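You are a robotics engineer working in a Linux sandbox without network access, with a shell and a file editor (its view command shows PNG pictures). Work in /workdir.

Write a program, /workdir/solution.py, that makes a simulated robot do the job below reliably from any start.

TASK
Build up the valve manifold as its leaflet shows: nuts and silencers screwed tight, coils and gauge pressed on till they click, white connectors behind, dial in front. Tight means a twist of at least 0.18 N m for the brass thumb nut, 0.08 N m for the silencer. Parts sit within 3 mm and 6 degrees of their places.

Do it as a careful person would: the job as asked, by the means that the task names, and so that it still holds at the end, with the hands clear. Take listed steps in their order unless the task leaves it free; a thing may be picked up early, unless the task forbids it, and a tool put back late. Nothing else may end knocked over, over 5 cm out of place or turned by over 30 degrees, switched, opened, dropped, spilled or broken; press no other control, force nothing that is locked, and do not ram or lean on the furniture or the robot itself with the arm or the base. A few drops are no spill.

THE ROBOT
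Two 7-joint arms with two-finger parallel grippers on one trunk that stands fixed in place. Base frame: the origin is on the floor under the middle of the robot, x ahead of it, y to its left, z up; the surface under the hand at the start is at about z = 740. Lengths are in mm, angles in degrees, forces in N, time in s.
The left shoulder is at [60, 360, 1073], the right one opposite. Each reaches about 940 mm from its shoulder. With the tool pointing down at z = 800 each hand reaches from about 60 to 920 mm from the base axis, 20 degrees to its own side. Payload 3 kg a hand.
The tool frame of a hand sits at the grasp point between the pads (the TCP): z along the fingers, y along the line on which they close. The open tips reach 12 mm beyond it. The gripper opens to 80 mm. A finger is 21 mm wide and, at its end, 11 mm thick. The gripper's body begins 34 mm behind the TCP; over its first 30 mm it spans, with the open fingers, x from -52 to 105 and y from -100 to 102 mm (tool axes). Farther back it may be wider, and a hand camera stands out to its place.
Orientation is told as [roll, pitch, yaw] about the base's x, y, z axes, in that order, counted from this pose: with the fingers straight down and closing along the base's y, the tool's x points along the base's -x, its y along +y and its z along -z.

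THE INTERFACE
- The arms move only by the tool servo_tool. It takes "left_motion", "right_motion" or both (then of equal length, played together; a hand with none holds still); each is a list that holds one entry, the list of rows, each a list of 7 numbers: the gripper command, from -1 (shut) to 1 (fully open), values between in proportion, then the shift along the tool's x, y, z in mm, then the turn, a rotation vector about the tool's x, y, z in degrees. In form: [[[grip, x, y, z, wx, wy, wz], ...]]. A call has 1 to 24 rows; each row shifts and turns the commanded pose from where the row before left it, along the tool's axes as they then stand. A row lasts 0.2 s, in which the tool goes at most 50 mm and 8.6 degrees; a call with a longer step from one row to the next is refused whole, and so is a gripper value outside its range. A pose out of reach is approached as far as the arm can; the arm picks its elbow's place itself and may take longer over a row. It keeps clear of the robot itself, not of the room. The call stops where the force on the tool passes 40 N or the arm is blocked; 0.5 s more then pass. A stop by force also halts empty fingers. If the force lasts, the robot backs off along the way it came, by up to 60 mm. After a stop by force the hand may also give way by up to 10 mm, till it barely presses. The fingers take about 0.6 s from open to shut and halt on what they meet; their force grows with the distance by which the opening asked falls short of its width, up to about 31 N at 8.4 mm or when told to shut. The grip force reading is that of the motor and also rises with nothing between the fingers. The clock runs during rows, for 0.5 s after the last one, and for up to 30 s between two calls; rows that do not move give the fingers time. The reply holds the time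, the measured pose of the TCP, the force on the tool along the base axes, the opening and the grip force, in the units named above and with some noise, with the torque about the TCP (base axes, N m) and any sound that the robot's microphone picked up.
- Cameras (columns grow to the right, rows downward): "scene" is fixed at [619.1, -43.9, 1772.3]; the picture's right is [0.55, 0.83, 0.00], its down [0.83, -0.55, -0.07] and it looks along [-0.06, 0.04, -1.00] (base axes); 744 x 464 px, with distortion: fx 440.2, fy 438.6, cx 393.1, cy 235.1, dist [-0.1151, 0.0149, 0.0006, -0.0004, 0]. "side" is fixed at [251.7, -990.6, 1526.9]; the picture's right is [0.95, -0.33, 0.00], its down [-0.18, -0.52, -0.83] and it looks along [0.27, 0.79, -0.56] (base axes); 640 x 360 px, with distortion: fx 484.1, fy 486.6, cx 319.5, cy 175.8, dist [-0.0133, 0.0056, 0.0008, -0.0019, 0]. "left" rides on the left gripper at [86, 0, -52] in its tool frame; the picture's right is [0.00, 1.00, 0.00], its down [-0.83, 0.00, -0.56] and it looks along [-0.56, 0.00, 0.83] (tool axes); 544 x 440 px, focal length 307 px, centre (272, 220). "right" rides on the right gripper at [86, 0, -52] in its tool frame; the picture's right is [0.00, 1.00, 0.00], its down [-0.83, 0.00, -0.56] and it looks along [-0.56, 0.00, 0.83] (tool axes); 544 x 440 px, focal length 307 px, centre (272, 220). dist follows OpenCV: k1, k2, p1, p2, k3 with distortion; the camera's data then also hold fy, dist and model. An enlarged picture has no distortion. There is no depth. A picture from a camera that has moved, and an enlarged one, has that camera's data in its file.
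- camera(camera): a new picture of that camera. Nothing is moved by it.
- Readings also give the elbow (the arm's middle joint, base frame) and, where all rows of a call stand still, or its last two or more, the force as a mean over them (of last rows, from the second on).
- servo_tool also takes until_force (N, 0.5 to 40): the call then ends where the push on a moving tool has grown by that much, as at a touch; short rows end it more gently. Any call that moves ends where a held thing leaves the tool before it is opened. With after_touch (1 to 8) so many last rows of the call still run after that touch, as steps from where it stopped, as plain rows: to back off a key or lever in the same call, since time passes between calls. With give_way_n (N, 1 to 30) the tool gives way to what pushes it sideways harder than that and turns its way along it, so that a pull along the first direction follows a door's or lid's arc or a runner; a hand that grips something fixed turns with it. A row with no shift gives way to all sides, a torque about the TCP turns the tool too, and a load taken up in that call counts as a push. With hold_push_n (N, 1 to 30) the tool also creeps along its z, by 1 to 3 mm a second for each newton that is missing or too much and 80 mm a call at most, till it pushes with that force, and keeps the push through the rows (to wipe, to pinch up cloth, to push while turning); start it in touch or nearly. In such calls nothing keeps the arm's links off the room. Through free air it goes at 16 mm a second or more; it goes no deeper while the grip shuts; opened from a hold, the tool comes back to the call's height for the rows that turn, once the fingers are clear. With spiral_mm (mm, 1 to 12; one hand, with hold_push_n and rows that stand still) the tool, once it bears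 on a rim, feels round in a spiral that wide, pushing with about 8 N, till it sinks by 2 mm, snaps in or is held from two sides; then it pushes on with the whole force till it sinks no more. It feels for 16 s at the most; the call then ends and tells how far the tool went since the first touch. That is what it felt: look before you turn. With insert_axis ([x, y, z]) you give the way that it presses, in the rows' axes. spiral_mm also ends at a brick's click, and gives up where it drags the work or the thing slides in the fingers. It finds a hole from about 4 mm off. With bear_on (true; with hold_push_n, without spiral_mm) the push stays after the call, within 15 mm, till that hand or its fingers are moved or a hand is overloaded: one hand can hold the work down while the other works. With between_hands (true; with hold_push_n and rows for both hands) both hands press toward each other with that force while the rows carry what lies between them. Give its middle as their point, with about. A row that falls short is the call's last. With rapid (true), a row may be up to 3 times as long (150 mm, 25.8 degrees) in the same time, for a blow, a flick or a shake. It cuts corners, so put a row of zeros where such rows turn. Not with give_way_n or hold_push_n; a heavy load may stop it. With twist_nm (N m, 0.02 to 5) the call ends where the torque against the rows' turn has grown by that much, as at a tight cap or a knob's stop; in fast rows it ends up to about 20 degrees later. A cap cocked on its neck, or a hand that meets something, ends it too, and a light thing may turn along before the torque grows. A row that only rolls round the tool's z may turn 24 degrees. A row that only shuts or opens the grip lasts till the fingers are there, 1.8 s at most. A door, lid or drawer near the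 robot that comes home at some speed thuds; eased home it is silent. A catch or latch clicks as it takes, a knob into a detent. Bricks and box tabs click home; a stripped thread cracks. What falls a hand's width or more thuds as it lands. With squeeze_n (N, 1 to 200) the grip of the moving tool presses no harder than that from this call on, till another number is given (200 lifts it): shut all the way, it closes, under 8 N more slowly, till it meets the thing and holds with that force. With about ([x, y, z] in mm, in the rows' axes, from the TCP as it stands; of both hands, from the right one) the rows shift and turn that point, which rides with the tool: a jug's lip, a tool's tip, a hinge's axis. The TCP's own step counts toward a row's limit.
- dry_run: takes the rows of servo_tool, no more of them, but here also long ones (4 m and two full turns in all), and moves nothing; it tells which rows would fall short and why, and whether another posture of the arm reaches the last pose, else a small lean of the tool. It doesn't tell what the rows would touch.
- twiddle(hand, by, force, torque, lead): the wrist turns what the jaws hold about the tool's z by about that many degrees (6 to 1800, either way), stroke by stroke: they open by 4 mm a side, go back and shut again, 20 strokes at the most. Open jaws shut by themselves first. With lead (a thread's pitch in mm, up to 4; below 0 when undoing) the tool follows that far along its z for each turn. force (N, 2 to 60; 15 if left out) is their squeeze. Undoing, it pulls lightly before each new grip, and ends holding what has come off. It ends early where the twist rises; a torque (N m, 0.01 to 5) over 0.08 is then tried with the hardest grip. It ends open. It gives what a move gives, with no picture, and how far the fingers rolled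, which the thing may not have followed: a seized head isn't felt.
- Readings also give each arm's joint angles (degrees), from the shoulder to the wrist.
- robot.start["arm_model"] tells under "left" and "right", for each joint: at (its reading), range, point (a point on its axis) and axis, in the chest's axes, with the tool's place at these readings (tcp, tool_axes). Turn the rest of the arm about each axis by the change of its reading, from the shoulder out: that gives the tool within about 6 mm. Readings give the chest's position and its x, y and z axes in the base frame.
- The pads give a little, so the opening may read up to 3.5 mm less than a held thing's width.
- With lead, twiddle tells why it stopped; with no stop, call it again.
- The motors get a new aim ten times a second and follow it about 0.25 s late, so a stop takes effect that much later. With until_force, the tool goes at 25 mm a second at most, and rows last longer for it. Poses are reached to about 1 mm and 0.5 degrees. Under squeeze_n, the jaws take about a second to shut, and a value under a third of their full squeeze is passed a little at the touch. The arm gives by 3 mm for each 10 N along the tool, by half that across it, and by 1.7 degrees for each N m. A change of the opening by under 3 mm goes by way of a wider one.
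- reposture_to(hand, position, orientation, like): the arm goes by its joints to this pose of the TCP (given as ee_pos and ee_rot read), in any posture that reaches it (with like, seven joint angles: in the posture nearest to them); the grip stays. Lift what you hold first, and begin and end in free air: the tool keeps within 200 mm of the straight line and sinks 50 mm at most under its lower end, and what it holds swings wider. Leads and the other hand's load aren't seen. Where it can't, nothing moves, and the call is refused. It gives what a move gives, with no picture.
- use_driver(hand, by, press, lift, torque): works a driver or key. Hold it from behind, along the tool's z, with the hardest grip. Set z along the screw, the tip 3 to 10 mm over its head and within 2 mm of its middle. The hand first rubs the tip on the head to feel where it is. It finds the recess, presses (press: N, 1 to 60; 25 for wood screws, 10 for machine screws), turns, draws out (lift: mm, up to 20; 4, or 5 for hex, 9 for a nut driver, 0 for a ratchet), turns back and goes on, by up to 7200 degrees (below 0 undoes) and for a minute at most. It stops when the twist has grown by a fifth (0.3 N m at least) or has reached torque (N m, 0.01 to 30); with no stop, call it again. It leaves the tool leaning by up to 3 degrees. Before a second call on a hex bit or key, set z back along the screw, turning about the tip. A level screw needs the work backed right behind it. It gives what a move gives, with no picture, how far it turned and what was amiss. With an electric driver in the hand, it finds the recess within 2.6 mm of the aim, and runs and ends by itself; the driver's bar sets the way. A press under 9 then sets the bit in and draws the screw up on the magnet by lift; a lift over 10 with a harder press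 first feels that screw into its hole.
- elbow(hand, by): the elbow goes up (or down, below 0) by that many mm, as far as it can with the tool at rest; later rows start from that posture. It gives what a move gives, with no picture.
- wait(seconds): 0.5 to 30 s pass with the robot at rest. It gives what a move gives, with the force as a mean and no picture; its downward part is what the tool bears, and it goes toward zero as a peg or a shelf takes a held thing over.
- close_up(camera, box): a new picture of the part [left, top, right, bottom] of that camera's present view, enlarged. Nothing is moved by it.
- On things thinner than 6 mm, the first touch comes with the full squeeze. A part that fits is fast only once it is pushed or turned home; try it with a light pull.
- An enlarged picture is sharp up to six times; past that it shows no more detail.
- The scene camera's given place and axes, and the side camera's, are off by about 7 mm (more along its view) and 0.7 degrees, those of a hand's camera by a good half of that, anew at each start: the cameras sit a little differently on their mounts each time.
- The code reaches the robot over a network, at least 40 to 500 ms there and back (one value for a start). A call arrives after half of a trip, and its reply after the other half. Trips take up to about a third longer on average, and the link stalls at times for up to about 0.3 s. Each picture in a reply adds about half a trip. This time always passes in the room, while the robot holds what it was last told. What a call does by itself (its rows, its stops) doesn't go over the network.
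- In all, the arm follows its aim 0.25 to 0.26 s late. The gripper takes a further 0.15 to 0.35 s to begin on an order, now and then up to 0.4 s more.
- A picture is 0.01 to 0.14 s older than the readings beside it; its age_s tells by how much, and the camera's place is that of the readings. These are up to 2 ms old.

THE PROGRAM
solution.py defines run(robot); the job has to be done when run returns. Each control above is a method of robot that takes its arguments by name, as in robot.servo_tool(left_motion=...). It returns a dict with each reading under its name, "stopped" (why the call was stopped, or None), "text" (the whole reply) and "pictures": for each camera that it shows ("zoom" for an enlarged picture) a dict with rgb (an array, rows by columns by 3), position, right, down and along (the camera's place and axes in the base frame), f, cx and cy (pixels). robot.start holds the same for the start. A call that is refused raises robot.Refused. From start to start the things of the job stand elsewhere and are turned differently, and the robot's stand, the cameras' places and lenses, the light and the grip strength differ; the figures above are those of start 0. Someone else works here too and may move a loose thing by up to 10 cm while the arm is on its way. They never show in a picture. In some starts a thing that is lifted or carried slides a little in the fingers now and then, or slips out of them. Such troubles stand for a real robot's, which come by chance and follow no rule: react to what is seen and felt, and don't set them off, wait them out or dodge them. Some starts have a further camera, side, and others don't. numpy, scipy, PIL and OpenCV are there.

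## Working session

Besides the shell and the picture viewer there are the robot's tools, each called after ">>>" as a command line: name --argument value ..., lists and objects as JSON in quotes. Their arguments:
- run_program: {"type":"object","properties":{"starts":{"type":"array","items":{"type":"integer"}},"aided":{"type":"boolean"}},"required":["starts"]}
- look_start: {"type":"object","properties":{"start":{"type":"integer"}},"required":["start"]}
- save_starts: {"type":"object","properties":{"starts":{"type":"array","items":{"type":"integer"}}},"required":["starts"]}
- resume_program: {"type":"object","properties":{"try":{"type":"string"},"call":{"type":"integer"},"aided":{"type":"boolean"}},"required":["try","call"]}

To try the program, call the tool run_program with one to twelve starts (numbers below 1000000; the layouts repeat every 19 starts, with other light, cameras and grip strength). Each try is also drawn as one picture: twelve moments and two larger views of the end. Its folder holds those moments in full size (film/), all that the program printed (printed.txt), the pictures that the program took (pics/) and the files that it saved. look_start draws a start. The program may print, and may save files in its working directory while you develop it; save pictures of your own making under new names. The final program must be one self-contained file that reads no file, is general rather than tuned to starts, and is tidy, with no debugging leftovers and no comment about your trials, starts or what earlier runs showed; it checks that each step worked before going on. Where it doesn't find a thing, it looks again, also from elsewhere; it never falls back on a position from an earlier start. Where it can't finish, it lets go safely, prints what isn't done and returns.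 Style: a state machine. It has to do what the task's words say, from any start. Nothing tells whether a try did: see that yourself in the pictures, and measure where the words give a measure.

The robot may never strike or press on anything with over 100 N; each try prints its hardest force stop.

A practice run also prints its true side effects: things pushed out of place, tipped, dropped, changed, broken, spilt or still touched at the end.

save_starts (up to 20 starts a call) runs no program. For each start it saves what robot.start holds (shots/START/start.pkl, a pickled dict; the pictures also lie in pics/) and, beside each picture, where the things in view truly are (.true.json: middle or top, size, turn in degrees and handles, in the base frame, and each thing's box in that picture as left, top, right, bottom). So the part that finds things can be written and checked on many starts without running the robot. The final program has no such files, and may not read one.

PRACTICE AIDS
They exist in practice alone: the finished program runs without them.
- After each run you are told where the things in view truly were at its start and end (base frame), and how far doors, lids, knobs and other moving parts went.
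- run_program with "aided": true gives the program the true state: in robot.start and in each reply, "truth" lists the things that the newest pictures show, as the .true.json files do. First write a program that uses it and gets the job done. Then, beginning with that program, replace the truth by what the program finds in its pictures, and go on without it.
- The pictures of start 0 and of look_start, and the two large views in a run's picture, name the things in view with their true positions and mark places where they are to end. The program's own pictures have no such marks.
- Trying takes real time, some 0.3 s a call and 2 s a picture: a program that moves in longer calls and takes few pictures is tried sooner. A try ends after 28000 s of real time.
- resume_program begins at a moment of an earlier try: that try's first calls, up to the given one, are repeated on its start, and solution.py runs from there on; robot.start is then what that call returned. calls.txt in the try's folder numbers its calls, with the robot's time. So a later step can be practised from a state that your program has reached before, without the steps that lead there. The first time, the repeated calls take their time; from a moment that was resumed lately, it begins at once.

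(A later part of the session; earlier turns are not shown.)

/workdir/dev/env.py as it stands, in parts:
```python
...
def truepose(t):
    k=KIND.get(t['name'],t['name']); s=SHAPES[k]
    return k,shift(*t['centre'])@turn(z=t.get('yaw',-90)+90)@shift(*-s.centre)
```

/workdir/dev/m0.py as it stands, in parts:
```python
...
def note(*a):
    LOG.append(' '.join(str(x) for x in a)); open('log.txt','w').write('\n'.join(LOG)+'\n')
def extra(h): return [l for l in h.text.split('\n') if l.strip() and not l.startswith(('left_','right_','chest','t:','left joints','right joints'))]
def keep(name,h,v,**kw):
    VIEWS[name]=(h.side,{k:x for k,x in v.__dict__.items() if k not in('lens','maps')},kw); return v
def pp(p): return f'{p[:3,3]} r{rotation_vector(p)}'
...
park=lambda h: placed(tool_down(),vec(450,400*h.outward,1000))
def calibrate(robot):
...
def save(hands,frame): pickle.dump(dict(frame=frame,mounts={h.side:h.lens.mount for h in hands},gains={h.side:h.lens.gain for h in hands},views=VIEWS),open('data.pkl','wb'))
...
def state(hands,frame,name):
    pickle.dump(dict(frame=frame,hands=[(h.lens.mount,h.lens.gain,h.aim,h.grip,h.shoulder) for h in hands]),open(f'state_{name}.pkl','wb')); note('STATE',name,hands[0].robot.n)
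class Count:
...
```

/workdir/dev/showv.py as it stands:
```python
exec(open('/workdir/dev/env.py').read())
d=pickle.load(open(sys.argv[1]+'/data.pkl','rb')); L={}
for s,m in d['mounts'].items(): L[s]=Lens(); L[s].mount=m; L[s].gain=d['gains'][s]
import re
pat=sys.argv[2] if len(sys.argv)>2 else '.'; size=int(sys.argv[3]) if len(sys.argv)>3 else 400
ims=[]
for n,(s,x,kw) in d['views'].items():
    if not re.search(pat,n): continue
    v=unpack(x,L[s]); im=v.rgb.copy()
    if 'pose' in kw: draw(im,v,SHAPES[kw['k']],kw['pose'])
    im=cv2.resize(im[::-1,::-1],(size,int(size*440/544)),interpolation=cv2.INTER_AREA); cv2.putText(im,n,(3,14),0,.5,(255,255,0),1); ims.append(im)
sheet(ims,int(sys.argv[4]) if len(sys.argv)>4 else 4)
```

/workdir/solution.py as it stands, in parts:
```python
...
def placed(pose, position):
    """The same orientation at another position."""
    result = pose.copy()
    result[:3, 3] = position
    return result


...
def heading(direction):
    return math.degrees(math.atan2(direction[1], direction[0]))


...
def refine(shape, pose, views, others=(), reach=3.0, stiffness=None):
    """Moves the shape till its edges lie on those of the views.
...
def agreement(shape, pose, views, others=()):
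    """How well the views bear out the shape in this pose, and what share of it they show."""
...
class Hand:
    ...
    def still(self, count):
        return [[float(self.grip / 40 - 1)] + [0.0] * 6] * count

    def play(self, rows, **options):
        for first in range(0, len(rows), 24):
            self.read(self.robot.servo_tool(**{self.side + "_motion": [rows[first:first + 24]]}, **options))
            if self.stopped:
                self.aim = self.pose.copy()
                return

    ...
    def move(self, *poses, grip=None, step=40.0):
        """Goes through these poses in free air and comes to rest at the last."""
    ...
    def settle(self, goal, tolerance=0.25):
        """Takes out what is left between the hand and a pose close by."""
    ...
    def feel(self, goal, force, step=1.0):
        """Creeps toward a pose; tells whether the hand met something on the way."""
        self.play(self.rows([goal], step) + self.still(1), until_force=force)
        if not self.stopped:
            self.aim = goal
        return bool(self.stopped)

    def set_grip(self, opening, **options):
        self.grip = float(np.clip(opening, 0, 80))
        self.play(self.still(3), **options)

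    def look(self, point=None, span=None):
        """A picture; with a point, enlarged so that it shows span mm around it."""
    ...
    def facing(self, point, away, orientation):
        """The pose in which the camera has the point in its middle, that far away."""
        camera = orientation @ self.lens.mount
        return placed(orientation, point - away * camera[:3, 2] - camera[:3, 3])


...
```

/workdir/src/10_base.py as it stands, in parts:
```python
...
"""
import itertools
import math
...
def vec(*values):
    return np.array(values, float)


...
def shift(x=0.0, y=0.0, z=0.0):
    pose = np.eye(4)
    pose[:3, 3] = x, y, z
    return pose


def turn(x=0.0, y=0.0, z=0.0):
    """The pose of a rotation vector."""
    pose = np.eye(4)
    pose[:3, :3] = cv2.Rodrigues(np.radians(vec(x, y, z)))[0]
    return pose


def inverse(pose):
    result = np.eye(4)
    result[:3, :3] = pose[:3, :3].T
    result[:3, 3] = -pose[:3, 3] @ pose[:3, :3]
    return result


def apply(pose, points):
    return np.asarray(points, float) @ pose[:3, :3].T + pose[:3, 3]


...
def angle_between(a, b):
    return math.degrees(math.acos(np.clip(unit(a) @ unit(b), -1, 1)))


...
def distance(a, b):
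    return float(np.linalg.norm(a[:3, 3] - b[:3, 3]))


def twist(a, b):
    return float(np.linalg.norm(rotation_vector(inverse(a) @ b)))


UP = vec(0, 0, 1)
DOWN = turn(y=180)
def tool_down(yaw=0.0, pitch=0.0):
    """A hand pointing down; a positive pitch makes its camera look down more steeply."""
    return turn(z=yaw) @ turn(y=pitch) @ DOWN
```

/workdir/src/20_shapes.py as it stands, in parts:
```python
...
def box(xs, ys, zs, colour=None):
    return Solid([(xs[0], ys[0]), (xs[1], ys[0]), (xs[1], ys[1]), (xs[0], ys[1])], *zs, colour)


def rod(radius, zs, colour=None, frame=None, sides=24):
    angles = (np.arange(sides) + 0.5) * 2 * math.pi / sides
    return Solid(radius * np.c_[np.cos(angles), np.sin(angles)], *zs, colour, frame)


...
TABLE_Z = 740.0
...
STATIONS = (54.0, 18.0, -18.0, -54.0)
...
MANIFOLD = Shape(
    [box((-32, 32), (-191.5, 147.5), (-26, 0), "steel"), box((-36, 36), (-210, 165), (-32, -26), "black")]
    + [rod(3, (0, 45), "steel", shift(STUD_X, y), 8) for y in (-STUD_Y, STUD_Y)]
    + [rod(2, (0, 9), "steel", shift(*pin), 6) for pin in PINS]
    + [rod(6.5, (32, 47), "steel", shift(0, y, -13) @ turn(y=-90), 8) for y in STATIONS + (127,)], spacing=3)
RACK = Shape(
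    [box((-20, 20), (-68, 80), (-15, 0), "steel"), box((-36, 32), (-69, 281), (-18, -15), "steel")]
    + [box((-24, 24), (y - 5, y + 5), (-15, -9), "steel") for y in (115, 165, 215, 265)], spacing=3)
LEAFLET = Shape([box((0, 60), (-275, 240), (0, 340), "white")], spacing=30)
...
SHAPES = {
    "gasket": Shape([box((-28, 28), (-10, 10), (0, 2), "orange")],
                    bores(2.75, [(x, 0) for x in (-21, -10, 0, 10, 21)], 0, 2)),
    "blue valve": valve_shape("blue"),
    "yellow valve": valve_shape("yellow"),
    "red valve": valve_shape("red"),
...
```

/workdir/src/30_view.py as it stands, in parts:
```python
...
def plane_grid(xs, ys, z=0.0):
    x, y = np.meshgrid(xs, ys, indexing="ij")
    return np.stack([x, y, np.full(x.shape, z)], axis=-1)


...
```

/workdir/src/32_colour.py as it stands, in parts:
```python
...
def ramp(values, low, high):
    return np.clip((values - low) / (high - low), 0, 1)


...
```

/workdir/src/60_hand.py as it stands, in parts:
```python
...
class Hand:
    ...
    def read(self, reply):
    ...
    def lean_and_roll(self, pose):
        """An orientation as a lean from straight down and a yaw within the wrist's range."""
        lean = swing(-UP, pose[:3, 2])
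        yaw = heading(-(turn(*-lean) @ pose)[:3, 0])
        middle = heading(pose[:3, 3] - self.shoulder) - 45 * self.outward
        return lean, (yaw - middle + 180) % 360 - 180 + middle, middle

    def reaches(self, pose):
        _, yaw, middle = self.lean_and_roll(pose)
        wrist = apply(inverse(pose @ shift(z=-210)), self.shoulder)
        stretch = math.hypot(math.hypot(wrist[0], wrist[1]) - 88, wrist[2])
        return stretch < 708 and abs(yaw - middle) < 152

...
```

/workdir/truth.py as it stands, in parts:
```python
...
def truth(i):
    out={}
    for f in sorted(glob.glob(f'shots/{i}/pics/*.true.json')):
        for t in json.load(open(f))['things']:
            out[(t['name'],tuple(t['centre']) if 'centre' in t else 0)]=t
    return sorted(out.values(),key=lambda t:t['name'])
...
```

View /tmp/a.png

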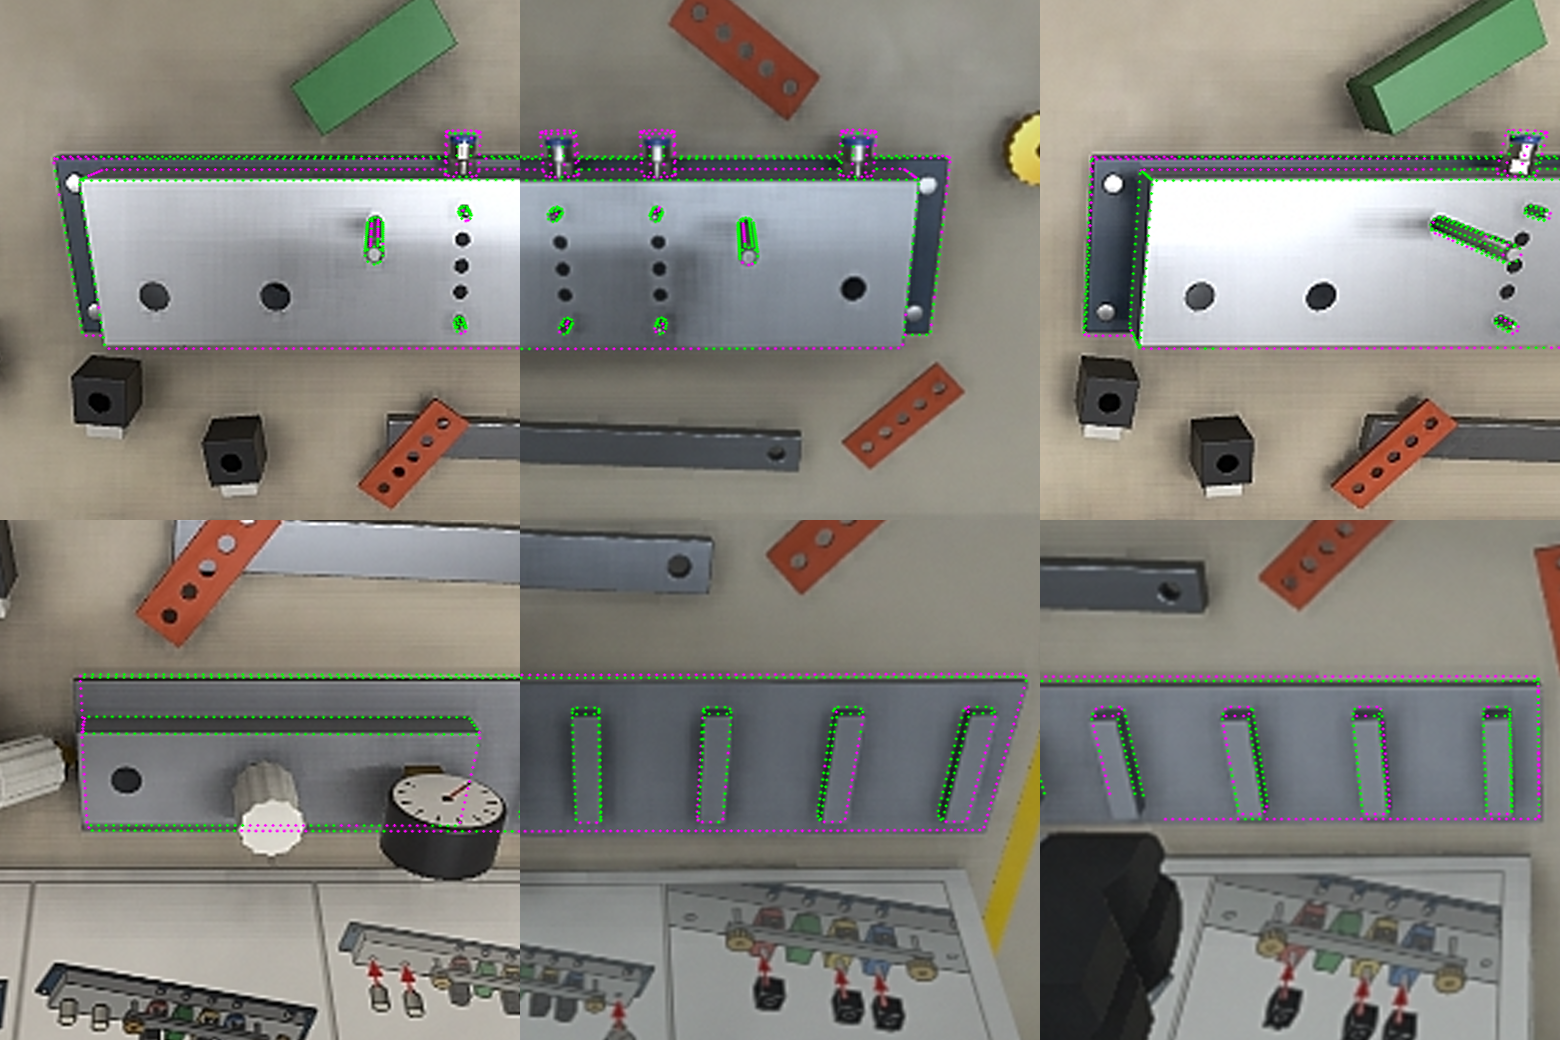

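```bash
cd /workdir; python - <<'E'
s=open('src/20_shapes.py').read()
s=s.replace('box((-20, 20), (-68, 80), (-15, 0), "steel"), box((-36, 32), (-69, 281), (-18, -15), "steel")','box((-20, 20), (-70, 80), (-15, 0), "steel"), box((-34, 34), (-70, 280), (-18, -15), "steel")')
s=s.replace('rod(6.5, (32, 47), "steel", shift(0, y, -13) @ turn(y=-90), 8)','rod(6, (32, 46), "steel", shift(0, y, -15) @ turn(y=-90), 8)')
s=s.replace('box((-32, 32), (-191.5, 147.5), (-26, 0), "steel")','box((-32, 32), (-192, 147), (-26, 0), "steel")')
open('src/20_shapes.py','w').write(s)
E
cat > src/45_scene.py <<'E'
# ---------------------------------------------------------------- what is known about the bench

class Part:
    def __init__(self, kind, pose):
        self.kind, self.pose, self.shape = kind, pose, SHAPES[kind]
        self.seat = None
        self.failures = 0

    @property
    def centre(self):
        return apply(self.pose, self.shape.centre)


class Scene:
    """The fixed things and the parts, where they were last seen."""

    def __init__(self, manifold):
        self.manifold = manifold
        self.rack = self.leaflet = None
        self.parts = []

    def things(self, *without):
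        fixed = [(MANIFOLD, self.manifold)] + ([] if self.rack is None else [(RACK, self.rack)])
        return fixed + [(part.shape, part.pose) for part in self.parts if part not in without]

    def cloud(self, centre, *without):
        """Points on all the things that a hand at this place could meet."""
        points = np.concatenate([apply(pose, shape.skin) for shape, pose in self.things(*without)])
        away = np.linalg.norm(points - centre, axis=1)
        return points[away < np.where(points[:, 2] > TABLE_Z + 12, 170, 110)]

    def gap(self, points, *without):
        """How far the nearest of these points is from any thing."""
        middle = points.mean(axis=0)
        spread = np.linalg.norm(points - middle, axis=1).max()
        gaps = [self.leaflet_gap(points)]
        for shape, pose in self.things(*without):
            local, centre = apply(inverse(pose), points), apply(inverse(pose), middle)
            gaps += [solid.gap(local).min() for solid in shape.solids if solid.gap(centre) < spread + 10]
        return min(gaps)

    def leaflet_gap(self, points):
        return LEAFLET.gap(apply(inverse(self.leaflet), points)).min()


E
cat > src/65_plan.py <<'E'
# ---------------------------------------------------------------- choosing grasps

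TIP = 12.0
PAD_HALF = 10.5
BODY_BOXES = np.array([[(-30, 30), (-102, 102), (-110, -33)], [(-52, -28), (-16, 16), (-82, -44)],
                       [(70, 108), (-16, 16), (-85, -47)], [(30, 75), (-8, 8), (-112, -66)],
                       [(-72, 72), (-72, 72), (-150, -112)], [(-50, 50), (-50, 50), (-300, -105)]], float)
BODY_BALLS, BALL_RADIUS = np.array([(0, -55, -72.0), (0, 55, -79.5)]), 50.0
BODY_POINTS = np.concatenate([box(*sides).skin(25) for sides in BODY_BOXES])
PAD_POINTS = plane_grid(np.linspace(-9.6, 9.6, 13), np.arange(-2.75, TIP, 0.5)).reshape(-1, 3)[:, [0, 2, 1]]


def finger_points(opening):
    half = opening / 2
    return np.array([(x, sign * y, z) for x in (-PAD_HALF, PAD_HALF) for sign in (-1, 1)
                     for y, z in ((half, TIP), (half + 11, TIP), (half + 21.5, -3))])


def body_gap(hand, local):
    """How far points, given in the tool's axes, stay from the hand's body as it comes along its z."""
    local = local[local[:, 2] < -5]
    if not len(local):
        return 20.0
    aside = abs(local[:, None, :2] - BODY_BOXES[:, :2].mean(axis=2)) - np.ptp(BODY_BOXES[:, :2], axis=2) / 2
    boxes = np.maximum(aside.max(axis=2), local[:, 2:] - BODY_BOXES[:, 2, 1])
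    offsets = local[:, None] - BODY_BALLS * (1, hand.outward, 1)
    offsets[..., 2] = np.maximum(offsets[..., 2], 0)
    return min(boxes.min(), np.linalg.norm(offsets, axis=2).min() - BALL_RADIUS)


def finger_gap(local, width, opening):
    """The same for the room that the fingers need to shut on that width; their tips may just touch."""
    x, y, z = abs(local[:, 0]), abs(local[:, 1]), local[:, 2]
    inside = np.maximum(x - PAD_HALF, width / 2 - y)
    tips = np.maximum(y - opening / 2 - 11, z - TIP + 1.2)
    links = np.maximum(y - opening / 2 - 21.5, z + 3)
    return np.maximum(inside, np.minimum(tips, links)).min(initial=20.0)


def hand_cost(scene, hand, pose, cloud, width, opening):
    """How awkward a pose is for a hand; infinite where it doesn't reach or would touch something."""
    if not hand.reaches(pose):
        return math.inf
    body, fingers = apply(pose, BODY_POINTS), apply(pose, finger_points(opening))
    balls = apply(pose, BODY_BALLS * (1, hand.outward, 1))
    room = min(body[:, 2].min() - TABLE_Z, balls[:, 2].min() - BALL_RADIUS - TABLE_Z,
               scene.leaflet_gap(body) - 3, scene.leaflet_gap(balls) - BALL_RADIUS - 3,
               scene.leaflet_gap(fingers) + 1)
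    if room < 2 or fingers[:, 2].min() < TABLE_Z - 0.6:
        return math.inf
    local = apply(inverse(pose), cloud)
    tight = finger_gap(local, width, opening)
    room = min(room, body_gap(hand, local)) if tight > 0.6 else 0
    if room < 1:
        return math.inf
    _, yaw, middle = hand.lean_and_roll(pose)
    low = body[body[:, 2] < TABLE_Z + 125]
    trespass = abs(apply(inverse(scene.manifold), low)[:, 1]).max(initial=0) - 340
    across = -hand.outward * pose[1, 3]
    return (1.5 * ramp(tight, 3, 0.6) + 1.5 * ramp(room, 8, 1) + (lean_of(pose) / 25) ** 2
            + 0.5 * (abs(yaw - middle - 45 * hand.outward) / 120) ** 2
            + 3 * ramp(trespass, 0, 100) + ramp(across, 0, 400))


def lean_of(pose):
    return angle_between(pose[:3, 2], -UP)


class Grasp:
    """The tool's pose in a part's frame, with the part's width there."""

    def __init__(self, pose, width, play, cost):
        self.pose, self.width, self.opening, self.cost = pose, width, width + 2 * play, cost


# For each way to shut on a part: its heading in the part's frame, the width there,
# the points to aim at, and how far the fingertips may pass them.
BODY_HOLDS = [(0, 20, [(x, 0, 12) for x in (-4, 0, -10, 6, -17, 14)], (0, -3.5, 5, 9.5)),
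              (90, 56, [(0, y, 12) for y in (0, -5, 5)], (0, -3.5, 5, 9.5))]
HOLDS = {
    "gasket": [(0, 20, [(x, 0, 1) for x in (0, 6, 12, 18, 23)], (1, 2.5, 4.5)),
               (90, 56, [(0, y, 1) for y in (0, 5, 9)], (1, 2.5, 4.5))],
    "blue valve": BODY_HOLDS, "yellow valve": BODY_HOLDS, "red valve": BODY_HOLDS, "block": BODY_HOLDS,
    "bar": [(90, 18, [(0, y, 4) for y in (0, 6, 12, 20, 30, 45)], (3, 1.5))],
    "nut": [(0, 25.4, [(0, 0, 10)], (7.5, 4))],
    "coil": [(0, 22, [(x, 0, 12) for x in (0, -4, 4)], (0, -3.5, 5, 9.5)), (90, 30, [(4, 0, 12)], (1, -2, 6))],
    "silencer": [(0, 21.4, [(0, 0, z) for z in (22, 16)], (6, 1, 10))],
    "gauge": [(90, 20, [(0, 0, 30)], (4, -2, -8)), (0, 40, [(0, 0, 30)], (8, 4))],
}
HALF_TURNS = [np.eye(4), turn(z=180)]
ALL_TURNS = [turn(z=angle) for angle in range(0, 360, 15)]


def twins(kind):
    """The turns about its own z that leave a part as it was."""
    if kind in ("nut", "silencer"):
        return ALL_TURNS
    return HALF_TURNS if kind in ("gasket", "block", "bar") else HALF_TURNS[:1]


@functools.cache
def grasps(kind):
    """All the grasps whose pads get a fair hold of the part."""
    shape, found = SHAPES[kind], []
    for closing, width, points, depths in HOLDS[kind]:
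        family = []
        for point, depth, pitch in itertools.product(points, depths, np.arange(-180, 180, 7.5)):
            slant = math.radians((pitch + 45) % 90 - 45)
            ahead = (depth - PAD_HALF * abs(math.sin(slant))) / math.cos(slant) - TIP
            pose = shift(*point) @ tool_down(closing, pitch) @ shift(z=ahead)
            touched = [shape.gap(apply(pose, PAD_POINTS + (0, sign * (width / 2 - 0.7), 0))) < 0 for sign in (-1, 1)]
            pressed = PAD_POINTS[touched[0] & touched[1]]
            if len(pressed) > 3:
                lever = np.linalg.norm((apply(pose, pressed.mean(axis=0)) - shape.centre)[:2])
                family.append((pose, len(pressed), lever))
        most = np.percentile([count for _, count, _ in family], 80)
        for pose, count, lever in family:
            cost = 3 * max(1 - count / most, 0) ** 2 + (lever / 18) ** 2 + 0.6 * (width > 29)
            for flip in HALF_TURNS if count > 0.1 * most else ():
                found += [Grasp(pose @ flip, width, play, cost + extra) for play, extra in ((5, 0), (2, 1))]
    return found


def ways_out(scene, part):
    """The sideways steps after which the part can be lifted straight up, the shortest first."""
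    skin = apply(part.pose, part.shape.skin)
    allowed = min(scene.gap(skin, part), 0) - 0.5
    steps = [vec(0, 0, 0)]
    if part.kind not in ("gauge", "silencer") or lean_of(part.pose @ DOWN) > 20:
        steps += [apply(turn(z=angle), (length, 0, 1.5)) for length in (6, 12) for angle in range(0, 360, 45)]
    for step in steps:
        stops = [step / 2, step] + [step + UP * height for height in (2, 4, 7, 11, 16, 22, 30, 40)]
        if all(scene.gap(skin + stop, part) > allowed for stop in stops):
            return step
    return None


class Plan:
    """Which hand takes a part how, and in which pose the part is to end."""

    def __init__(self, hand, part, grasp, start, target, way_out, cost):
        self.hand, self.part, self.grasp, self.cost = hand, part, grasp, cost
        self.start, self.target, self.way_out = start, target, way_out

    @property
    def pick(self):
        return self.start @ self.grasp.pose


def best_plan(scene, hands, part, targets, drop=0.0, limit=30.0, shunned=()):
    """The least awkward way to bring the part to one of the targets, or None.

    drop is the height over its target from which the part may be let go.
    """
    way_out = ways_out(scene, part)
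    if way_out is None:
        return None
    near = scene.cloud(part.centre, part)
    own = apply(part.pose, part.shape.skin)
    ends = [(target, scene.cloud(target[:3, 3], part)) for target in targets]
    ranked = []
    for grasp in grasps(part.kind):
        first = min(lean_of(part.pose @ twin @ grasp.pose) for twin in twins(part.kind)[::max(1, len(twins(part.kind)) // 8)])
        second = min(lean_of(target @ grasp.pose) for target in targets)
        if max(first, second) < 56:
            ranked.append((grasp.cost + (first / 25) ** 2 + (second / 25) ** 2, (second / 25) ** 2, grasp))
    best = None
    for bound, end_bound, grasp in sorted(ranked, key=lambda entry: entry[0]):
        if bound > limit:
            break
        for hand in hands:
            picks = []
            for twin in twins(part.kind):
                pose = part.pose @ twin @ grasp.pose
                if lean_of(pose) < 56 and body_gap(hand, apply(inverse(pose), own)) > 1:
                    cost = hand_cost(scene, hand, pose, near, grasp.width, grasp.opening)
                    cost += sum(4 * ramp(twist(pose, other), 30, 10) * ramp(distance(pose, other), 15, 5) for other in shunned)
                    picks.append((cost, part.pose @ twin))
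            cost, start = min(picks, key=lambda entry: entry[0], default=(math.inf, None))
            if grasp.cost + cost + end_bound > limit:
                continue
            lifted = shift(*(way_out + 15 * UP)) @ start @ grasp.pose
            if hand_cost(scene, hand, lifted, near, grasp.width, grasp.width) == math.inf:
                continue
            for (target, cloud), twin in itertools.product(ends, twins(part.kind)):
                pose = shift(z=drop) @ target @ twin @ grasp.pose
                total = grasp.cost + cost + hand_cost(scene, hand, pose, cloud, grasp.width, grasp.width + 3)
                if total < limit:
                    best, limit = Plan(hand, part, grasp, start, target @ twin, way_out, total), total
    return best


E
sed -i 's/^import itertools/import functools\nimport itertools/' src/10_base.py
cat > dev/fake.py <<'E'
class FakeHand(Hand):
    def __init__(s,side):
        s.side=side; s.outward=1 if side=='left' else -1; s.shoulder=vec(60,360*s.outward,1073)
HANDS=[FakeHand('right'),FakeHand('left')]
def scene0():
    sys.path.insert(0,'/workdir'); import truth
    sc=Scene(shift(610,2,772)); sc.rack=shift(780,-45,758); sc.leaflet=shift(830,2,740)@turn(y=18)
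    for t in truth.truth(0):
        k,p=truepose(t); sc.parts.append(Part(k,p))
    sc.parts.append(Part('gauge',shift(780,15,758))); return sc
E
cat > /tmp/t.py <<'E'
exec(open('/workdir/dev/env.py').read()); exec(open('/workdir/dev/fake.py').read())
sc=scene0(); F=sc.manifold
for k in SHAPES:
    t=time.time(); print(k,len(grasps(k)),round(time.time()-t,2),end='; ')
seats=[('gasket',shift(0,y,0),4) for y in STATIONS]+[(k,shift(0,y,2),2) for k,y in zip(('blue valve','yellow valve','block','red valve'),STATIONS)]+[('bar',shift(-16,0,26),0)]+[('nut',shift(-16,y,34),0) for y in (86,-86)]+[('coil',shift(14,y,26),6) for y in (54,18,-54)]+[('gauge',shift(8,127,0),0),('silencer',shift(12,-124,0),0),('silencer',shift(12,-170,0),0)]
for k,S,drop in seats:
    p=[q for q in sc.parts if q.kind==k and q.seat is None][0]
    t=time.time(); pl=best_plan(sc,HANDS,p,[F@S],drop)
    if pl: print(k,p.centre,pl.hand.side,'cost',round(pl.cost,2),'G',pl.grasp.pose[:3,3],pl.grasp.width,pl.grasp.opening,'pick',pl.hand.lean_and_roll(pl.pick)[0],round(pl.hand.lean_and_roll(pl.pick)[1]),'place',round(lean_of(pl.target@pl.grasp.pose)),round(pl.hand.lean_and_roll(pl.target@pl.grasp.pose)[1]),pl.way_out,round(time.time()-t,1))
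    else: print(k,p.centre,'NONE',round(time.time()-t,1))
    p.seat=1; p.pose=F@S
E
python /tmp/t.py
```

```text
gasket 4024 0.33; blue valve 6592 0.74; yellow valve 6592 0.74; red valve 6592 0.73; block 6592 0.51; bar 2304 0.16; nut 368 0.04; coil 2560 0.28; silencer 1104 0.15; gauge 912 0.13; gasket [546. 146. 744.] left cost 3.64 G [25.63  0.   10.81] 20 30 pick [  7.95 -12.72   0.  ] -148 place 15 0 [0. 0. 0.] 2.5
gasket [698. 265. 741.] left cost 1.04 G [-0.  5. 12.] 56 66 pick [-0.  0.  0.] 84 place 0 -90 [0. 0. 0.] 0.6
gasket [566. 214. 741.] left cost 1.02 G [-0. -0. 12.] 56 66 pick [-0.  0.  0.] -105 place 0 -90 [0. 0. 0.] 0.8
gasket [704. 112. 749.] left cost 1.25 G [-0.  9. 12.] 56 66 pick [ 0. -0.  0.] -111 place 0 -90 [0. 0. 0.] 1.3
blue valve [ 799. -282.  761.] right cost 3.96 G [ 3.79  0.   28.77] 20 30 pick [-0.91 -7.44  0.  ] -7 place 8 0 [0. 0. 0.] 2.3
yellow valve [ 797. -227.  761.] right cost 1.28 G [-11.75   0.    25.27] 20 30 pick [ 2.69 -7.    0.  ] 21 place 8 0 [0. 0. 0.] 1.0
block [ 557. -259.  752.] right cost 1.0 G [-4.  0. 24.] 20 30 pick [-0. -0.  0.] -11 place 0 0 [0. 0. 0.] 1.9
red valve [ 765. -159.  761.] right cost 4.64 G [ 6.29  0.   30.6 ] 20 30 pick [  0.79 -22.49   0.  ] 2 place 23 0 [0. 0. 0.] 3.9
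bar [680.  23. 744.] NONE 8.6
nut [640. 200. 747.] left cost 0.03 G [-0.  0. 18.] 25.4 35.4 pick [-0.  0.  0.] 11 place 0 -30 [0. 0. 0.] 0.6
nut [ 647. -240.  747.] right cost 0.05 G [-0.  0. 18.] 25.4 35.4 pick [ 0. -0.  0.] 48 place 0 30 [0. 0. 0.] 0.5
coil [ 675. -149.  752.] right cost 1.27 G [ 6.49  0.   21.31] 22 32 pick [-1.57 14.92  0.  ] 6 place 15 0 [0. 0. 0.] 1.2
coil [ 706. -211.  752.] right cost 1.08 G [ 4. -0. 18.] 30 40 pick [ 0.  0. -0.] 109 place 0 90 [0. 0. 0.] 0.5
coil [ 726. -256.  752.] right cost 0.79 G [-0.  0. 19.] 22 32 pick [-0. -0.  0.] -13 place 0 0 [0. 0. 0.] 0.4
gauge [780.    15.   776.95] NONE 0.0
silencer [780. -45. 773.] right cost 0.24 G [-0.  0. 28.] 21.4 31.4 pick [ 0.  0. -0.] 0 place 0 90 [0. 0. 0.] 1.4
silencer [780. -97. 773.] right cost 0.09 G [-0.  0. 28.] 21.4 31.4 pick [-0.  0.  0.] 15 place 0 45 [0. 0. 0.] 1.3
```

```bash
cd /workdir; python - <<'E'
s=open('src/45_scene.py').read()
a=s.index('    def gap(self'); b=s.index('    def leaflet_gap')
s=s[:a]+'''    def gaps(self, points, *without):
        """How far each point is from the nearest thing, as far as that is under 10 mm."""
        middle = points.mean(axis=0)
        spread = np.linalg.norm(points - middle, axis=1).max()
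        gaps = [LEAFLET.gap(apply(inverse(self.leaflet), points))]
        for shape, pose in self.things(*without):
            local, centre = apply(inverse(pose), points), apply(inverse(pose), middle)
            gaps += [solid.gap(local) for solid in shape.solids if solid.gap(centre) < spread + 10]
        return np.min(gaps, axis=0)

'''+s[b:]
open('src/45_scene.py','w').write(s)
s=open('src/65_plan.py').read()
s=s.replace('''    allowed = min(scene.gap(skin, part), 0) - 0.5
''','''    skin = skin[scene.gaps(skin, part) > -0.7]
''').replace('all(scene.gap(skin + stop, part) > allowed for stop in stops)','all(scene.gaps(skin + stop, part).min() > -0.8 for stop in stops)')
s=s.replace('for y in (0, 6, 12, 20, 30, 45)], (3, 1.5))','for y in (0, 6, 12, 20, 30, 45, 60, 75, 88)], (3, 1))')
s=s.replace('(lever / 18) ** 2','min((lever / 18) ** 2, lever / 9)')
s=s.replace('def ways_out(','def way_out_of(').replace('way_out = ways_out(scene, part)','way_out = way_out_of(scene, part)').replace('The sideways steps after which the part can be lifted straight up, the shortest first.','The shortest sideways step after which the part can be lifted straight up, or None.')
open('src/65_plan.py','w').write(s)
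E
python /tmp/t.py | grep -E "^(bar|gauge)"
cat > dev/m4.py <<'E'
def travel(h,p,**k):
    z=875
    h.move(placed(h.aim,(*h.aim[:2,3],max(z,h.aim[2,3]))),placed(p,(*p[:2,3],max(z,p[2,3]))),p,**k)
def run(robot):
    robot=Count(robot)
    hands,frame=calibrate(robot); R,L=hands; F=frame
    sc=Scene(frame); sc.rack=shift(780,-45,758); sc.leaflet=shift(830,2,740)@turn(y=18)
    for t in {tuple(t['centre']):t for t in robot.start['truth']}.values(): sc.parts.append(Part(*truepose(t)))
    sc.parts.append(Part('gauge',shift(780,15,758)))
    seats=[('gasket',shift(0,y,0),4,11) for y in STATIONS]+[(k,shift(0,y,2),2,9) for k,y in zip(('blue valve','yellow valve','block','red valve'),STATIONS)]+[('bar',shift(-16,0,26),0,21)]+[('nut',shift(-16,y,34),0,13) for y in (86,-86)]+[('coil',shift(14,y,26),6,21) for y in (54,18,-54)]+[('gauge',shift(8,127,0),0,16),('silencer',shift(12,-124,0),0,13),('silencer',shift(12,-170,0),0,13)]
    last=None
    try:
      for i,(k,S,drop,above) in enumerate(seats):
        p=[q for q in sc.parts if q.kind==k and q.seat is None][0]; s=p.shape; n=f'{i}{k[:4]}'
        pl=best_plan(sc,hands,p,[F@S],drop); h=pl.hand
        if last not in (None,h): travel(last,park(last))
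        last=h; V=[]
        a=placed(tool_down(0,-5),p.centre+vec(-25,40*h.outward,140))
        for j,q in enumerate((a,shift(z=65)@pl.pick)):
            travel(h,q,grip=80 if j==0 else max(50,pl.grasp.opening)) if j==0 else h.move(shift(z=50)@q,q,grip=max(50,pl.grasp.opening))
            V.append(keep(f'{n}_{j}',h,h.look(p.centre,2.4*s.radius+20)))
        P=refine(s,p.pose,V,sc.things(p),reach=4)
        if k in ('nut','silencer'): P=placed(p.pose,P[:3,3])
        note(n,'fit d',pp(inverse(p.pose)@P),agreement(s,P,V)); VIEWS[f'{n}_1'][2].update(k=k,pose=P)
        if k!='gasket': P=placed(turn(z=heading(P[:3,0])),P[:3,3])
        p.pose=P; pl=best_plan(sc,[h],p,[F@S],drop); g=pl.pick
        note(n,h.side,'cost',round(pl.cost,1),'G',pp(pl.grasp.pose),pl.grasp.width)
        h.move(g@shift(z=-45),g@shift(z=-8),grip=pl.grasp.opening,step=15)
        note(n,'touch',h.feel(g@shift(z=1 if k=='gasket' else 0),2.5,1.5),pp(inverse(g)@h.pose))
        h.set_grip(0); H=inverse(h.pose)@pl.start; H[1,3]-=apply(H,s.centre)[1]
        note(n,'grip',h.opening,h.squeeze,h.force,extra(h))
        h.move(shift(z=25)@g,step=6); h.move(shift(z=90)@g,step=20); h.play(h.still(4)); note(n,'lift',h.opening,h.squeeze,h.force,extra(h))
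        v=h.look(apply(h.pose@H,s.centre),2.4*s.radius+20); Q=refine(s,v.tool@H,[v],reach=4); H2=inverse(v.tool)@Q; note(n,'inhand',pp(inverse(H)@H2),agreement(s,Q,[v])); keep(f'{n}_held',h,v,k=k,pose=Q)
        if k in('bar','gauge','silencer','nut'):
            o=hands[h is R]; c=apply(h.pose@H,s.centre)
            q=o.facing(c,230,turn(z=-90*o.outward)@tool_down(0,-42))
            if k!='bar' and o.reaches(q) and (c[1]-F[1,3])*h.outward<220:
                try: travel(o,shift(y=60*o.outward)@q); keep(f'{n}_side',o,o.look(c,70),k=k,pose=h.pose@H)
                except Trouble as e: note(e)
                o.move(park(o))
        if k=='bar': H=H2
        T=pl.target; goal=T@inverse(H); a=shift(z=above)@goal
        travel(h,a); h.settle(a,.6)
        keep(f'{n}_above',h,h.look(apply(h.pose@H,s.centre),2.4*s.radius+20),k=k,pose=h.pose@H)
        note(n,'insert',h.feel(shift(z=-1.5)@goal,4,1.5),pp(inverse(T)@h.pose@H),h.force,extra(h)[1:])
        state(hands,frame,n)
        if k in('coil','gauge'):
            h.aim=h.pose.copy(); note(n,'press',h.feel(shift(z=-10)@goal,22,1),pp(inverse(T)@h.pose@H),h.force,extra(h))
        if k in('nut','silencer'):
            for j in range(4):
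                r=robot.twiddle(hand=h.side,by=1800,lead=1.0,torque=0.25 if k=='nut' else .12); h.read(r); note(n,'twiddle',r['t'],pp(inverse(T)@h.pose@H),h.opening,extra(h))
                if r['stopped'] or 'twist' in r['text']: break
            h.aim=h.pose.copy(); h.grip=pl.grasp.width+8
        else: h.set_grip(pl.grasp.width+3); note(n,'open',h.opening,h.force,extra(h))
        c=apply(T,s.centre); h.move(shift(z=30)@h.aim,step=8); V=[]
        for j,q in enumerate((h.facing(c,190,tool_down(0,0)),h.facing(c,190,tool_down(-70*h.outward,-10)))):
            travel(h,placed(q,(*q[:2,3],max(q[2,3],875))),**(dict(grip=80) if j else {})); V.append(keep(f'{n}_placed{j}',h,h.look(c,2.4*s.radius+30)))
        Q=refine(s,T,V,sc.things(p),reach=4); note(n,'PLACED',pp(inverse(F@S)@Q),agreement(s,Q,V))
        for j in (0,1): VIEWS[f'{n}_placed{j}'][2].update(k=k,pose=Q)
        p.pose=T; p.seat=1
    finally: save(hands,frame)
E
cat src/*.py dev/m0.py dev/m4.py > solution.py; python -c "import solution"
```

```text
bar [680.  23. 744.] left cost 9.39 G [ 0.   76.35 14.27] 18 28 pick [-7.24  1.94  0.  ] 75 place 7 -90 [0. 0. 0.] 8.0
gauge [780.    15.   776.95] NONE 1.0
```

>>> run_program --starts '[0]' --aided true

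```text
start 0: the program crashed; ended at 286 s after 148 calls; force stops 0; side effects: vm blue is still touched; picture: runs/016_start0/film.png
truly, at the start (base frame, mm): valve gasket middle [546.0, 146.0, 744.0], turned -58.0 degrees; valve gasket middle [698.0, 265.0, 741.0], turned 84.0 degrees; valve gasket middle [566.0, 214.0, 741.0], turned 75.0 degrees; valve gasket middle [704.0, 112.0, 749.0], turned 69.0 degrees; blue valve middle [799.0, -282.0, 761.0], turned -97.0 degrees; yellow valve middle [797.0, -227.0, 761.0], turned -69.0 degrees; red valve middle [765.0, -159.0, 761.0], turned -88.0 degrees; blanking block middle [557.0, -259.0, 752.0], turned -101.0 degrees; clamp bar middle [680.0, 23.0, 744.0], turned 75.0 degrees; solenoid coil middle [675.0, -149.0, 752.0], turned -84.0 degrees; solenoid coil middle [706.0, -211.0, 752.0], turned -71.0 degrees; solenoid coil middle [726.0, -256.0, 752.0], turned -103.0 degrees; brass thumb nut middle [640.0, 200.0, 747.0], turned -79.0 degrees; silencer middle [780.0, -45.0, 773.0], turned 0.0 degrees; brass thumb nut middle [647.0, -240.0, 747.0], turned 33.0 degrees; silencer middle [780.0, -97.0, 773.0], turned 0.0 degrees
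truly, at the end (base frame, mm): valve gasket middle [610.0, 55.0, 773.0], turned -90.0 degrees; valve gasket middle [610.0, 20.0, 773.0], turned -90.0 degrees; valve gasket middle [610.0, -16.0, 773.0], turned 90.0 degrees; valve gasket middle [610.0, -53.0, 773.0], turned 90.0 degrees; blue valve middle [607.0, 57.0, 803.0], turned -85.0 degrees; yellow valve middle [797.0, -227.0, 761.0], turned -69.0 degrees; red valve middle [765.0, -159.0, 761.0], turned -88.0 degrees; blanking block middle [557.0, -259.0, 752.0], turned -101.0 degrees; clamp bar middle [680.0, 23.0, 744.0], turned 75.0 degrees; solenoid coil middle [675.0, -149.0, 752.0], turned -84.0 degrees; solenoid coil middle [706.0, -211.0, 752.0], turned -71.0 degrees; solenoid coil middle [726.0, -256.0, 752.0], turned -103.0 degrees; brass thumb nut middle [640.0, 200.0, 747.0], turned -79.0 degrees; silencer middle [780.0, -45.0, 773.0], turned 0.0 degrees; brass thumb nut middle [647.0, -240.0, 747.0], turned 33.0 degrees; silencer middle [780.0, -97.0, 773.0], turned 0.0 degrees
Traceback (most recent call last):
  File "solution.py", line 1021, in run
    travel(h,a); h.settle(a,.6)
    ~~~~~~^^^^^
  File "solution.py", line 981, in travel
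    h.move(placed(h.aim,(*h.aim[:2,3],max(z,h.aim[2,3]))),placed(p,(*p[:2,3],max(z,p[2,3]))),p,**k)
    ~~~~~~^^^^^^^^^^^^^^^^^^^^^^^^^^^^^^^^^^^^^^^^^^^^^^^^^^^^^^^^^^^^^^^^^^^^^^^^^^^^^^^^^^^^^^^^^
  File "solution.py", line 678, in move
    raise Trouble(f"the {self.side} hand did not get to {goal[:3, 3].round()}: {self.stopped}")
<run_path>.Trouble: the right hand did not get to [619.  56. 809.]: None
```

```bash
cd /workdir; tail -n +15 runs/016_start0/log.txt | grep -v STATE| cut -c1-170; tail -3 runs/016_start0/calls.txt | cut -c1-900; python dev/showv.py runs/016_start0 '^(0|1|4).*(_1|held|above)' 400 3
```

```text
0gask fit d [ 0.07 -0.17  0.53] r[-2.4  -5.29  0.04] (0.642153465174099, 1.0)
0gask left cost 2.2 G [-0.    3.38 13.27] r[-123.4  -123.4    -8.09] 56
0gask touch True [-0.23  0.42 -0.1 ] r[0.2  0.13 0.03]
0gask grip 55.5 31.3 [-0.8  0.3 -0.2] []
0gask lift 55.5 30.7 [-0.3 -0.7  1.1] []
0gask inhand [ 0.05 -0.23  0.07] r[ 3.1  -0.69 -0.36] (0.6194274980450053, 0.844311377245509)
0gask insert True [ 0.04 -0.55  0.72] r[-0.13  0.09  0.17] [-0.1  0.5  0.9] []
0gask open 59.2 [0.7 0.3 0.6] []
0gask PLACED [ 0.3  -0.51  0.57] r[1.   0.19 0.04] (0.585725476026555, 1.0)
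1gask fit d [ 0.14 -0.45  0.22] r[ 0.78 -0.05 -0.39] (0.6147226106801811, 1.0)
1gask left cost 1.0 G [-0.  5. 12.] r[-127.28 -127.28   -0.  ] 56
1gask touch True [-0.21 -0.51 -0.02] r[-0.06  0.01  0.11]
1gask grip 55.2 30.7 [-0.2 -0.1  0. ] []
1gask lift 55.2 31.0 [ 0.3 -0.1  0.4] []
1gask inhand [ 0.08 -0.49  2.48] r[ 0.48 -2.44 -0.37] (0.6079784029831029, 0.8433734939759037)
1gask insert True [0.2  0.44 0.12] r[0.09 0.06 0.13] [-0.3  0.   0.2] []
1gask open 59.1 [ 0.4  0.  -0.1] []
1gask PLACED [0.56 0.38 0.39] r[ 0.86  0.13 -0.01] (0.6261191899933974, 1.0)
2gask fit d [0.2  0.11 0.3 ] r[-1.   -0.24  0.34] (0.6638090497538135, 1.0)
2gask left cost 1.0 G [-0. -0. 12.] r[-127.28  127.28    0.  ] 56
2gask touch True [-0.21  0.49 -0.1 ] r[-0.14 -0.1   0.13]
2gask grip 55.2 30.7 [ 0.5 -0.4  0.7] []
2gask lift 55.2 30.6 [-0.3 -0.6 -0.8] []
2gask inhand [0.05 0.47 2.79] r[-0.45 -2.75 -0.31] (0.6254339526917011, 0.8313253012048193)
2gask insert False [-0.53  0.07 -0.05] r[-0.1  -0.04 -0.15] [ 0.3 -0.3  2.4] []
2gask open 59.4 [ 0.1 -0.2  2.1] []
2gask PLACED [ 0.5  -0.12  0.33] r[  0.17  -1.29 179.71] (0.62539952979238, 1.0)
3gask fit d [-0.22 -0.2   0.18] r[-1.25 -0.25  0.08] (0.6235494625864065, 1.0)
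3gask left cost 1.2 G [-0.  9. 12.] r[-127.28 -127.28   -0.  ] 56
3gask touch False [-0.29  0.28  0.97] r[ 0.15 -0.15  0.18]
3gask grip 55.1 30.7 [ 0.1 -0.4  0.6] []
3gask lift 55.1 31.4 [-0.3 -0.4  0. ] []
3gask inhand [ 0.03 -0.47  0.15] r[-0.26 -0.59 -0.56] (0.5941782881482738, 0.8614457831325302)
3gask insert True [-0.15 -0.45  1.19] r[ 0.15 -0.35  0.1 ] [-0.9  0.4 -0.6] []
3gask open 59.1 [ 0.  -0.6  0. ] []
3gask PLACED [ 0.11 -0.33  0.61] r[1.03 0.19 0.05] (0.6126827034652619, 1.0)
4blue fit d [ 1.13  0.29 -1.09] r[ 0.57 -0.81 -0.02] (0.5423669925704475, 1.0)
4blue right cost 4.4 G [10.17  0.   26.31] r[  0. 165.   0.] 20
4blue touch False [ 0.91  1.08 -0.43] r[-0.08  0.4  -0.32]
4blue grip 19.5 31.7 [-0.8 -0.8  0.1] []
4blue lift 6.7 30.9 [ 0.2 -0.5  0.1] []
4blue inhand [ 7.48 -1.07 -2.11] r[-0.54 -1.45  3.04] (0.2189347090338101, 0.5734265734265734)
146 281.4 s servo_tool
147 281.4 s close_up
148 285.5 s servo_tool
```

View /tmp/a.png

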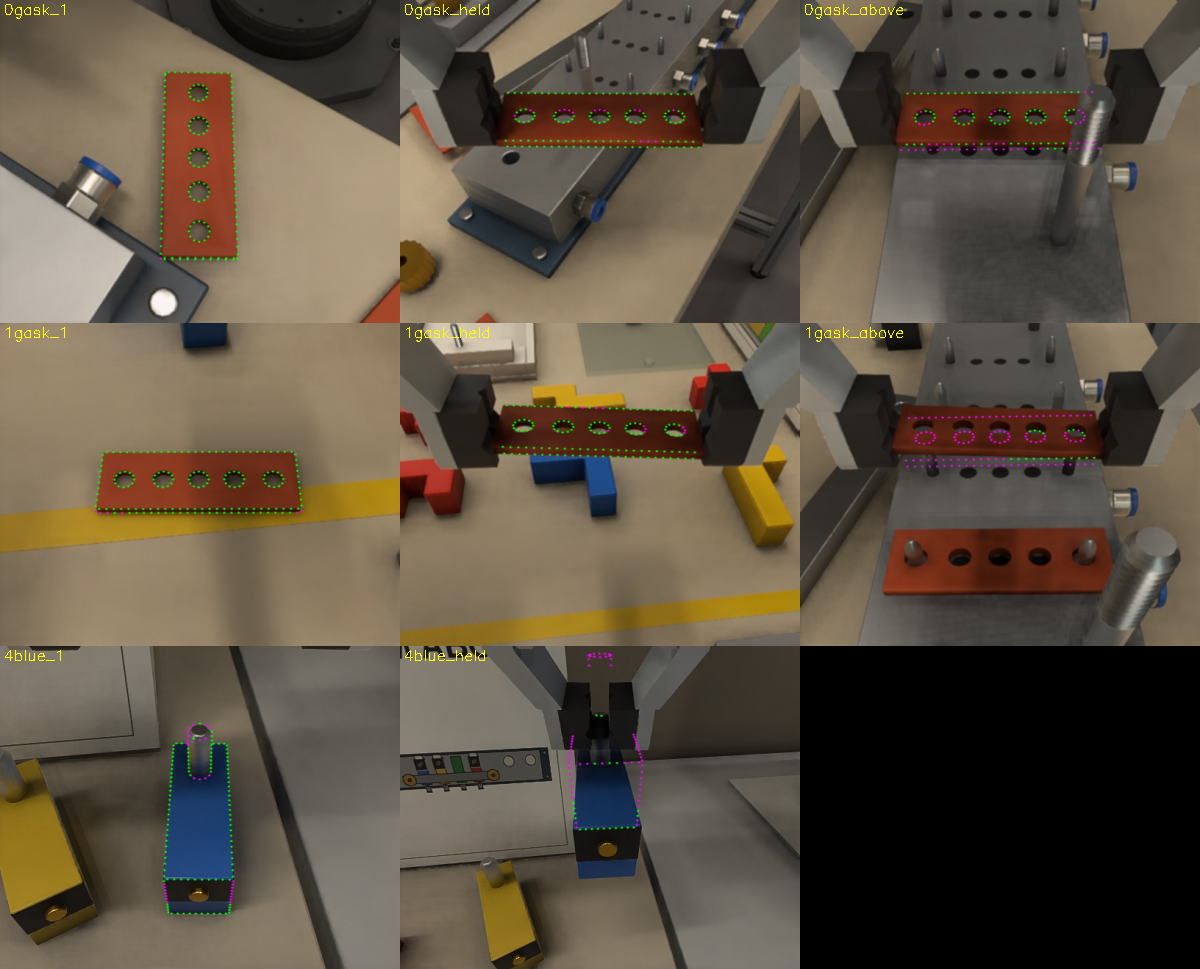

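```bash
cd /workdir; cat > /tmp/t2.py <<'E'
exec(open('/workdir/dev/env.py').read()); exec(open('/workdir/dev/fake.py').read())
sc=scene0(); p=sc.parts[-1]; print(way_out_of(sc,p))
skin=apply(p.pose,p.shape.skin); g=sc.gaps(skin,p); s=skin[g>-.7]
for hgt in (0,2,4,7): g=sc.gaps(s+hgt*UP,p); print(g.min(),s[g.argmin()])
E
python /tmp/t2.py
```

```text
[0. 0. 0.]
0.0 [774.   9. 758.]
2.0 [774.   9. 758.]
4.0 [774.   9. 758.]
7.0 [774.   9. 758.]
```

```bash
cd /workdir; cat >> /tmp/t2.py <<'E'
near=sc.cloud(p.centre,p)
for g in grasps('gauge'):
    P=p.pose@g.pose
    if lean_of(P)<25 and g.width==40 and g.opening==44 and abs(heading(-P[:3,0]))<90:
        for h in HANDS:
            l=apply(inverse(P),near); print(h.side,g.pose[:3,3],round(lean_of(P)),h.reaches(P),round(finger_gap(l,40,44),1),round(body_gap(h,l),1),round(body_gap(h,apply(inverse(g.pose),p.shape.skin)),1),hand_cost(sc,h,P,near,40,44))
print(set(g.width for g in grasps('gauge')))
E
python /tmp/t2.py | tail -30
```

```text
7.0 [774.   9. 758.]
right [-2.94  0.   37.1 ] 23 True 5.9 25.6 18.5 0.8739658289693096
left [-2.94  0.   37.1 ] 23 True 5.9 25.6 18.5 0.8329225322257485
right [-1.69  0.   36.31] 15 True 5.9 32.8 17.7 0.42388720214285375
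left [-1.69  0.   36.31] 15 True 5.9 32.8 17.7 0.3828529196806304
right [-0.69  0.   35.27] 8 True 5.9 40.0 17.3 0.1538248569305502
left [-0.69  0.   35.27] 8 True 5.9 40.0 17.3 0.11279772838087138
right [-0.  0. 34.] 0 False 5.9 20.0 17.1 inf
left [-0.  0. 34.] 0 False 5.9 20.0 17.1 inf
right [ 0.69  0.   35.27] 7 False 5.9 20.0 17.3 inf
left [ 0.69  0.   35.27] 7 False 5.9 20.0 17.3 inf
right [ 1.69  0.   36.31] 15 False 5.9 20.0 17.7 inf
left [ 1.69  0.   36.31] 15 False 5.9 20.0 17.7 inf
right [ 2.94  0.   37.1 ] 22 False 5.9 20.0 18.5 inf
left [ 2.94  0.   37.1 ] 22 False 5.9 20.0 18.5 inf
right [-4.6  0.  41.1] 23 True 7.9 25.6 22.8 0.8740703552475471
left [-4.6  0.  41.1] 23 True 7.9 25.6 22.8 0.8330150885754258
right [-2.76  0.   40.31] 15 True 6.8 35.8 21.9 0.42395446666449177
left [-2.76  0.   40.31] 15 True 6.8 35.8 21.9 0.38291247202384465
right [-1.22  0.   39.27] 8 True 6.2 20.0 21.3 0.15385776496136763
left [-1.22  0.   39.27] 8 True 6.2 20.0 21.3 0.1128268596310364
right [-0.  0. 38.] 0 False 5.9 20.0 21.1 inf
left [-0.  0. 38.] 0 False 5.9 20.0 21.1 inf
right [ 1.22  0.   39.27] 7 False 6.2 20.0 21.3 inf
left [ 1.22  0.   39.27] 7 False 6.2 20.0 21.3 inf
right [ 2.76  0.   40.31] 15 False 6.8 20.0 21.9 inf
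left [ 2.76  0.   40.31] 15 False 6.8 20.0 21.9 inf
right [ 4.6  0.  41.1] 22 False 7.9 20.0 22.8 inf
left [ 4.6  0.  41.1] 22 False 7.9 20.0 22.8 inf
{40, 20}
```

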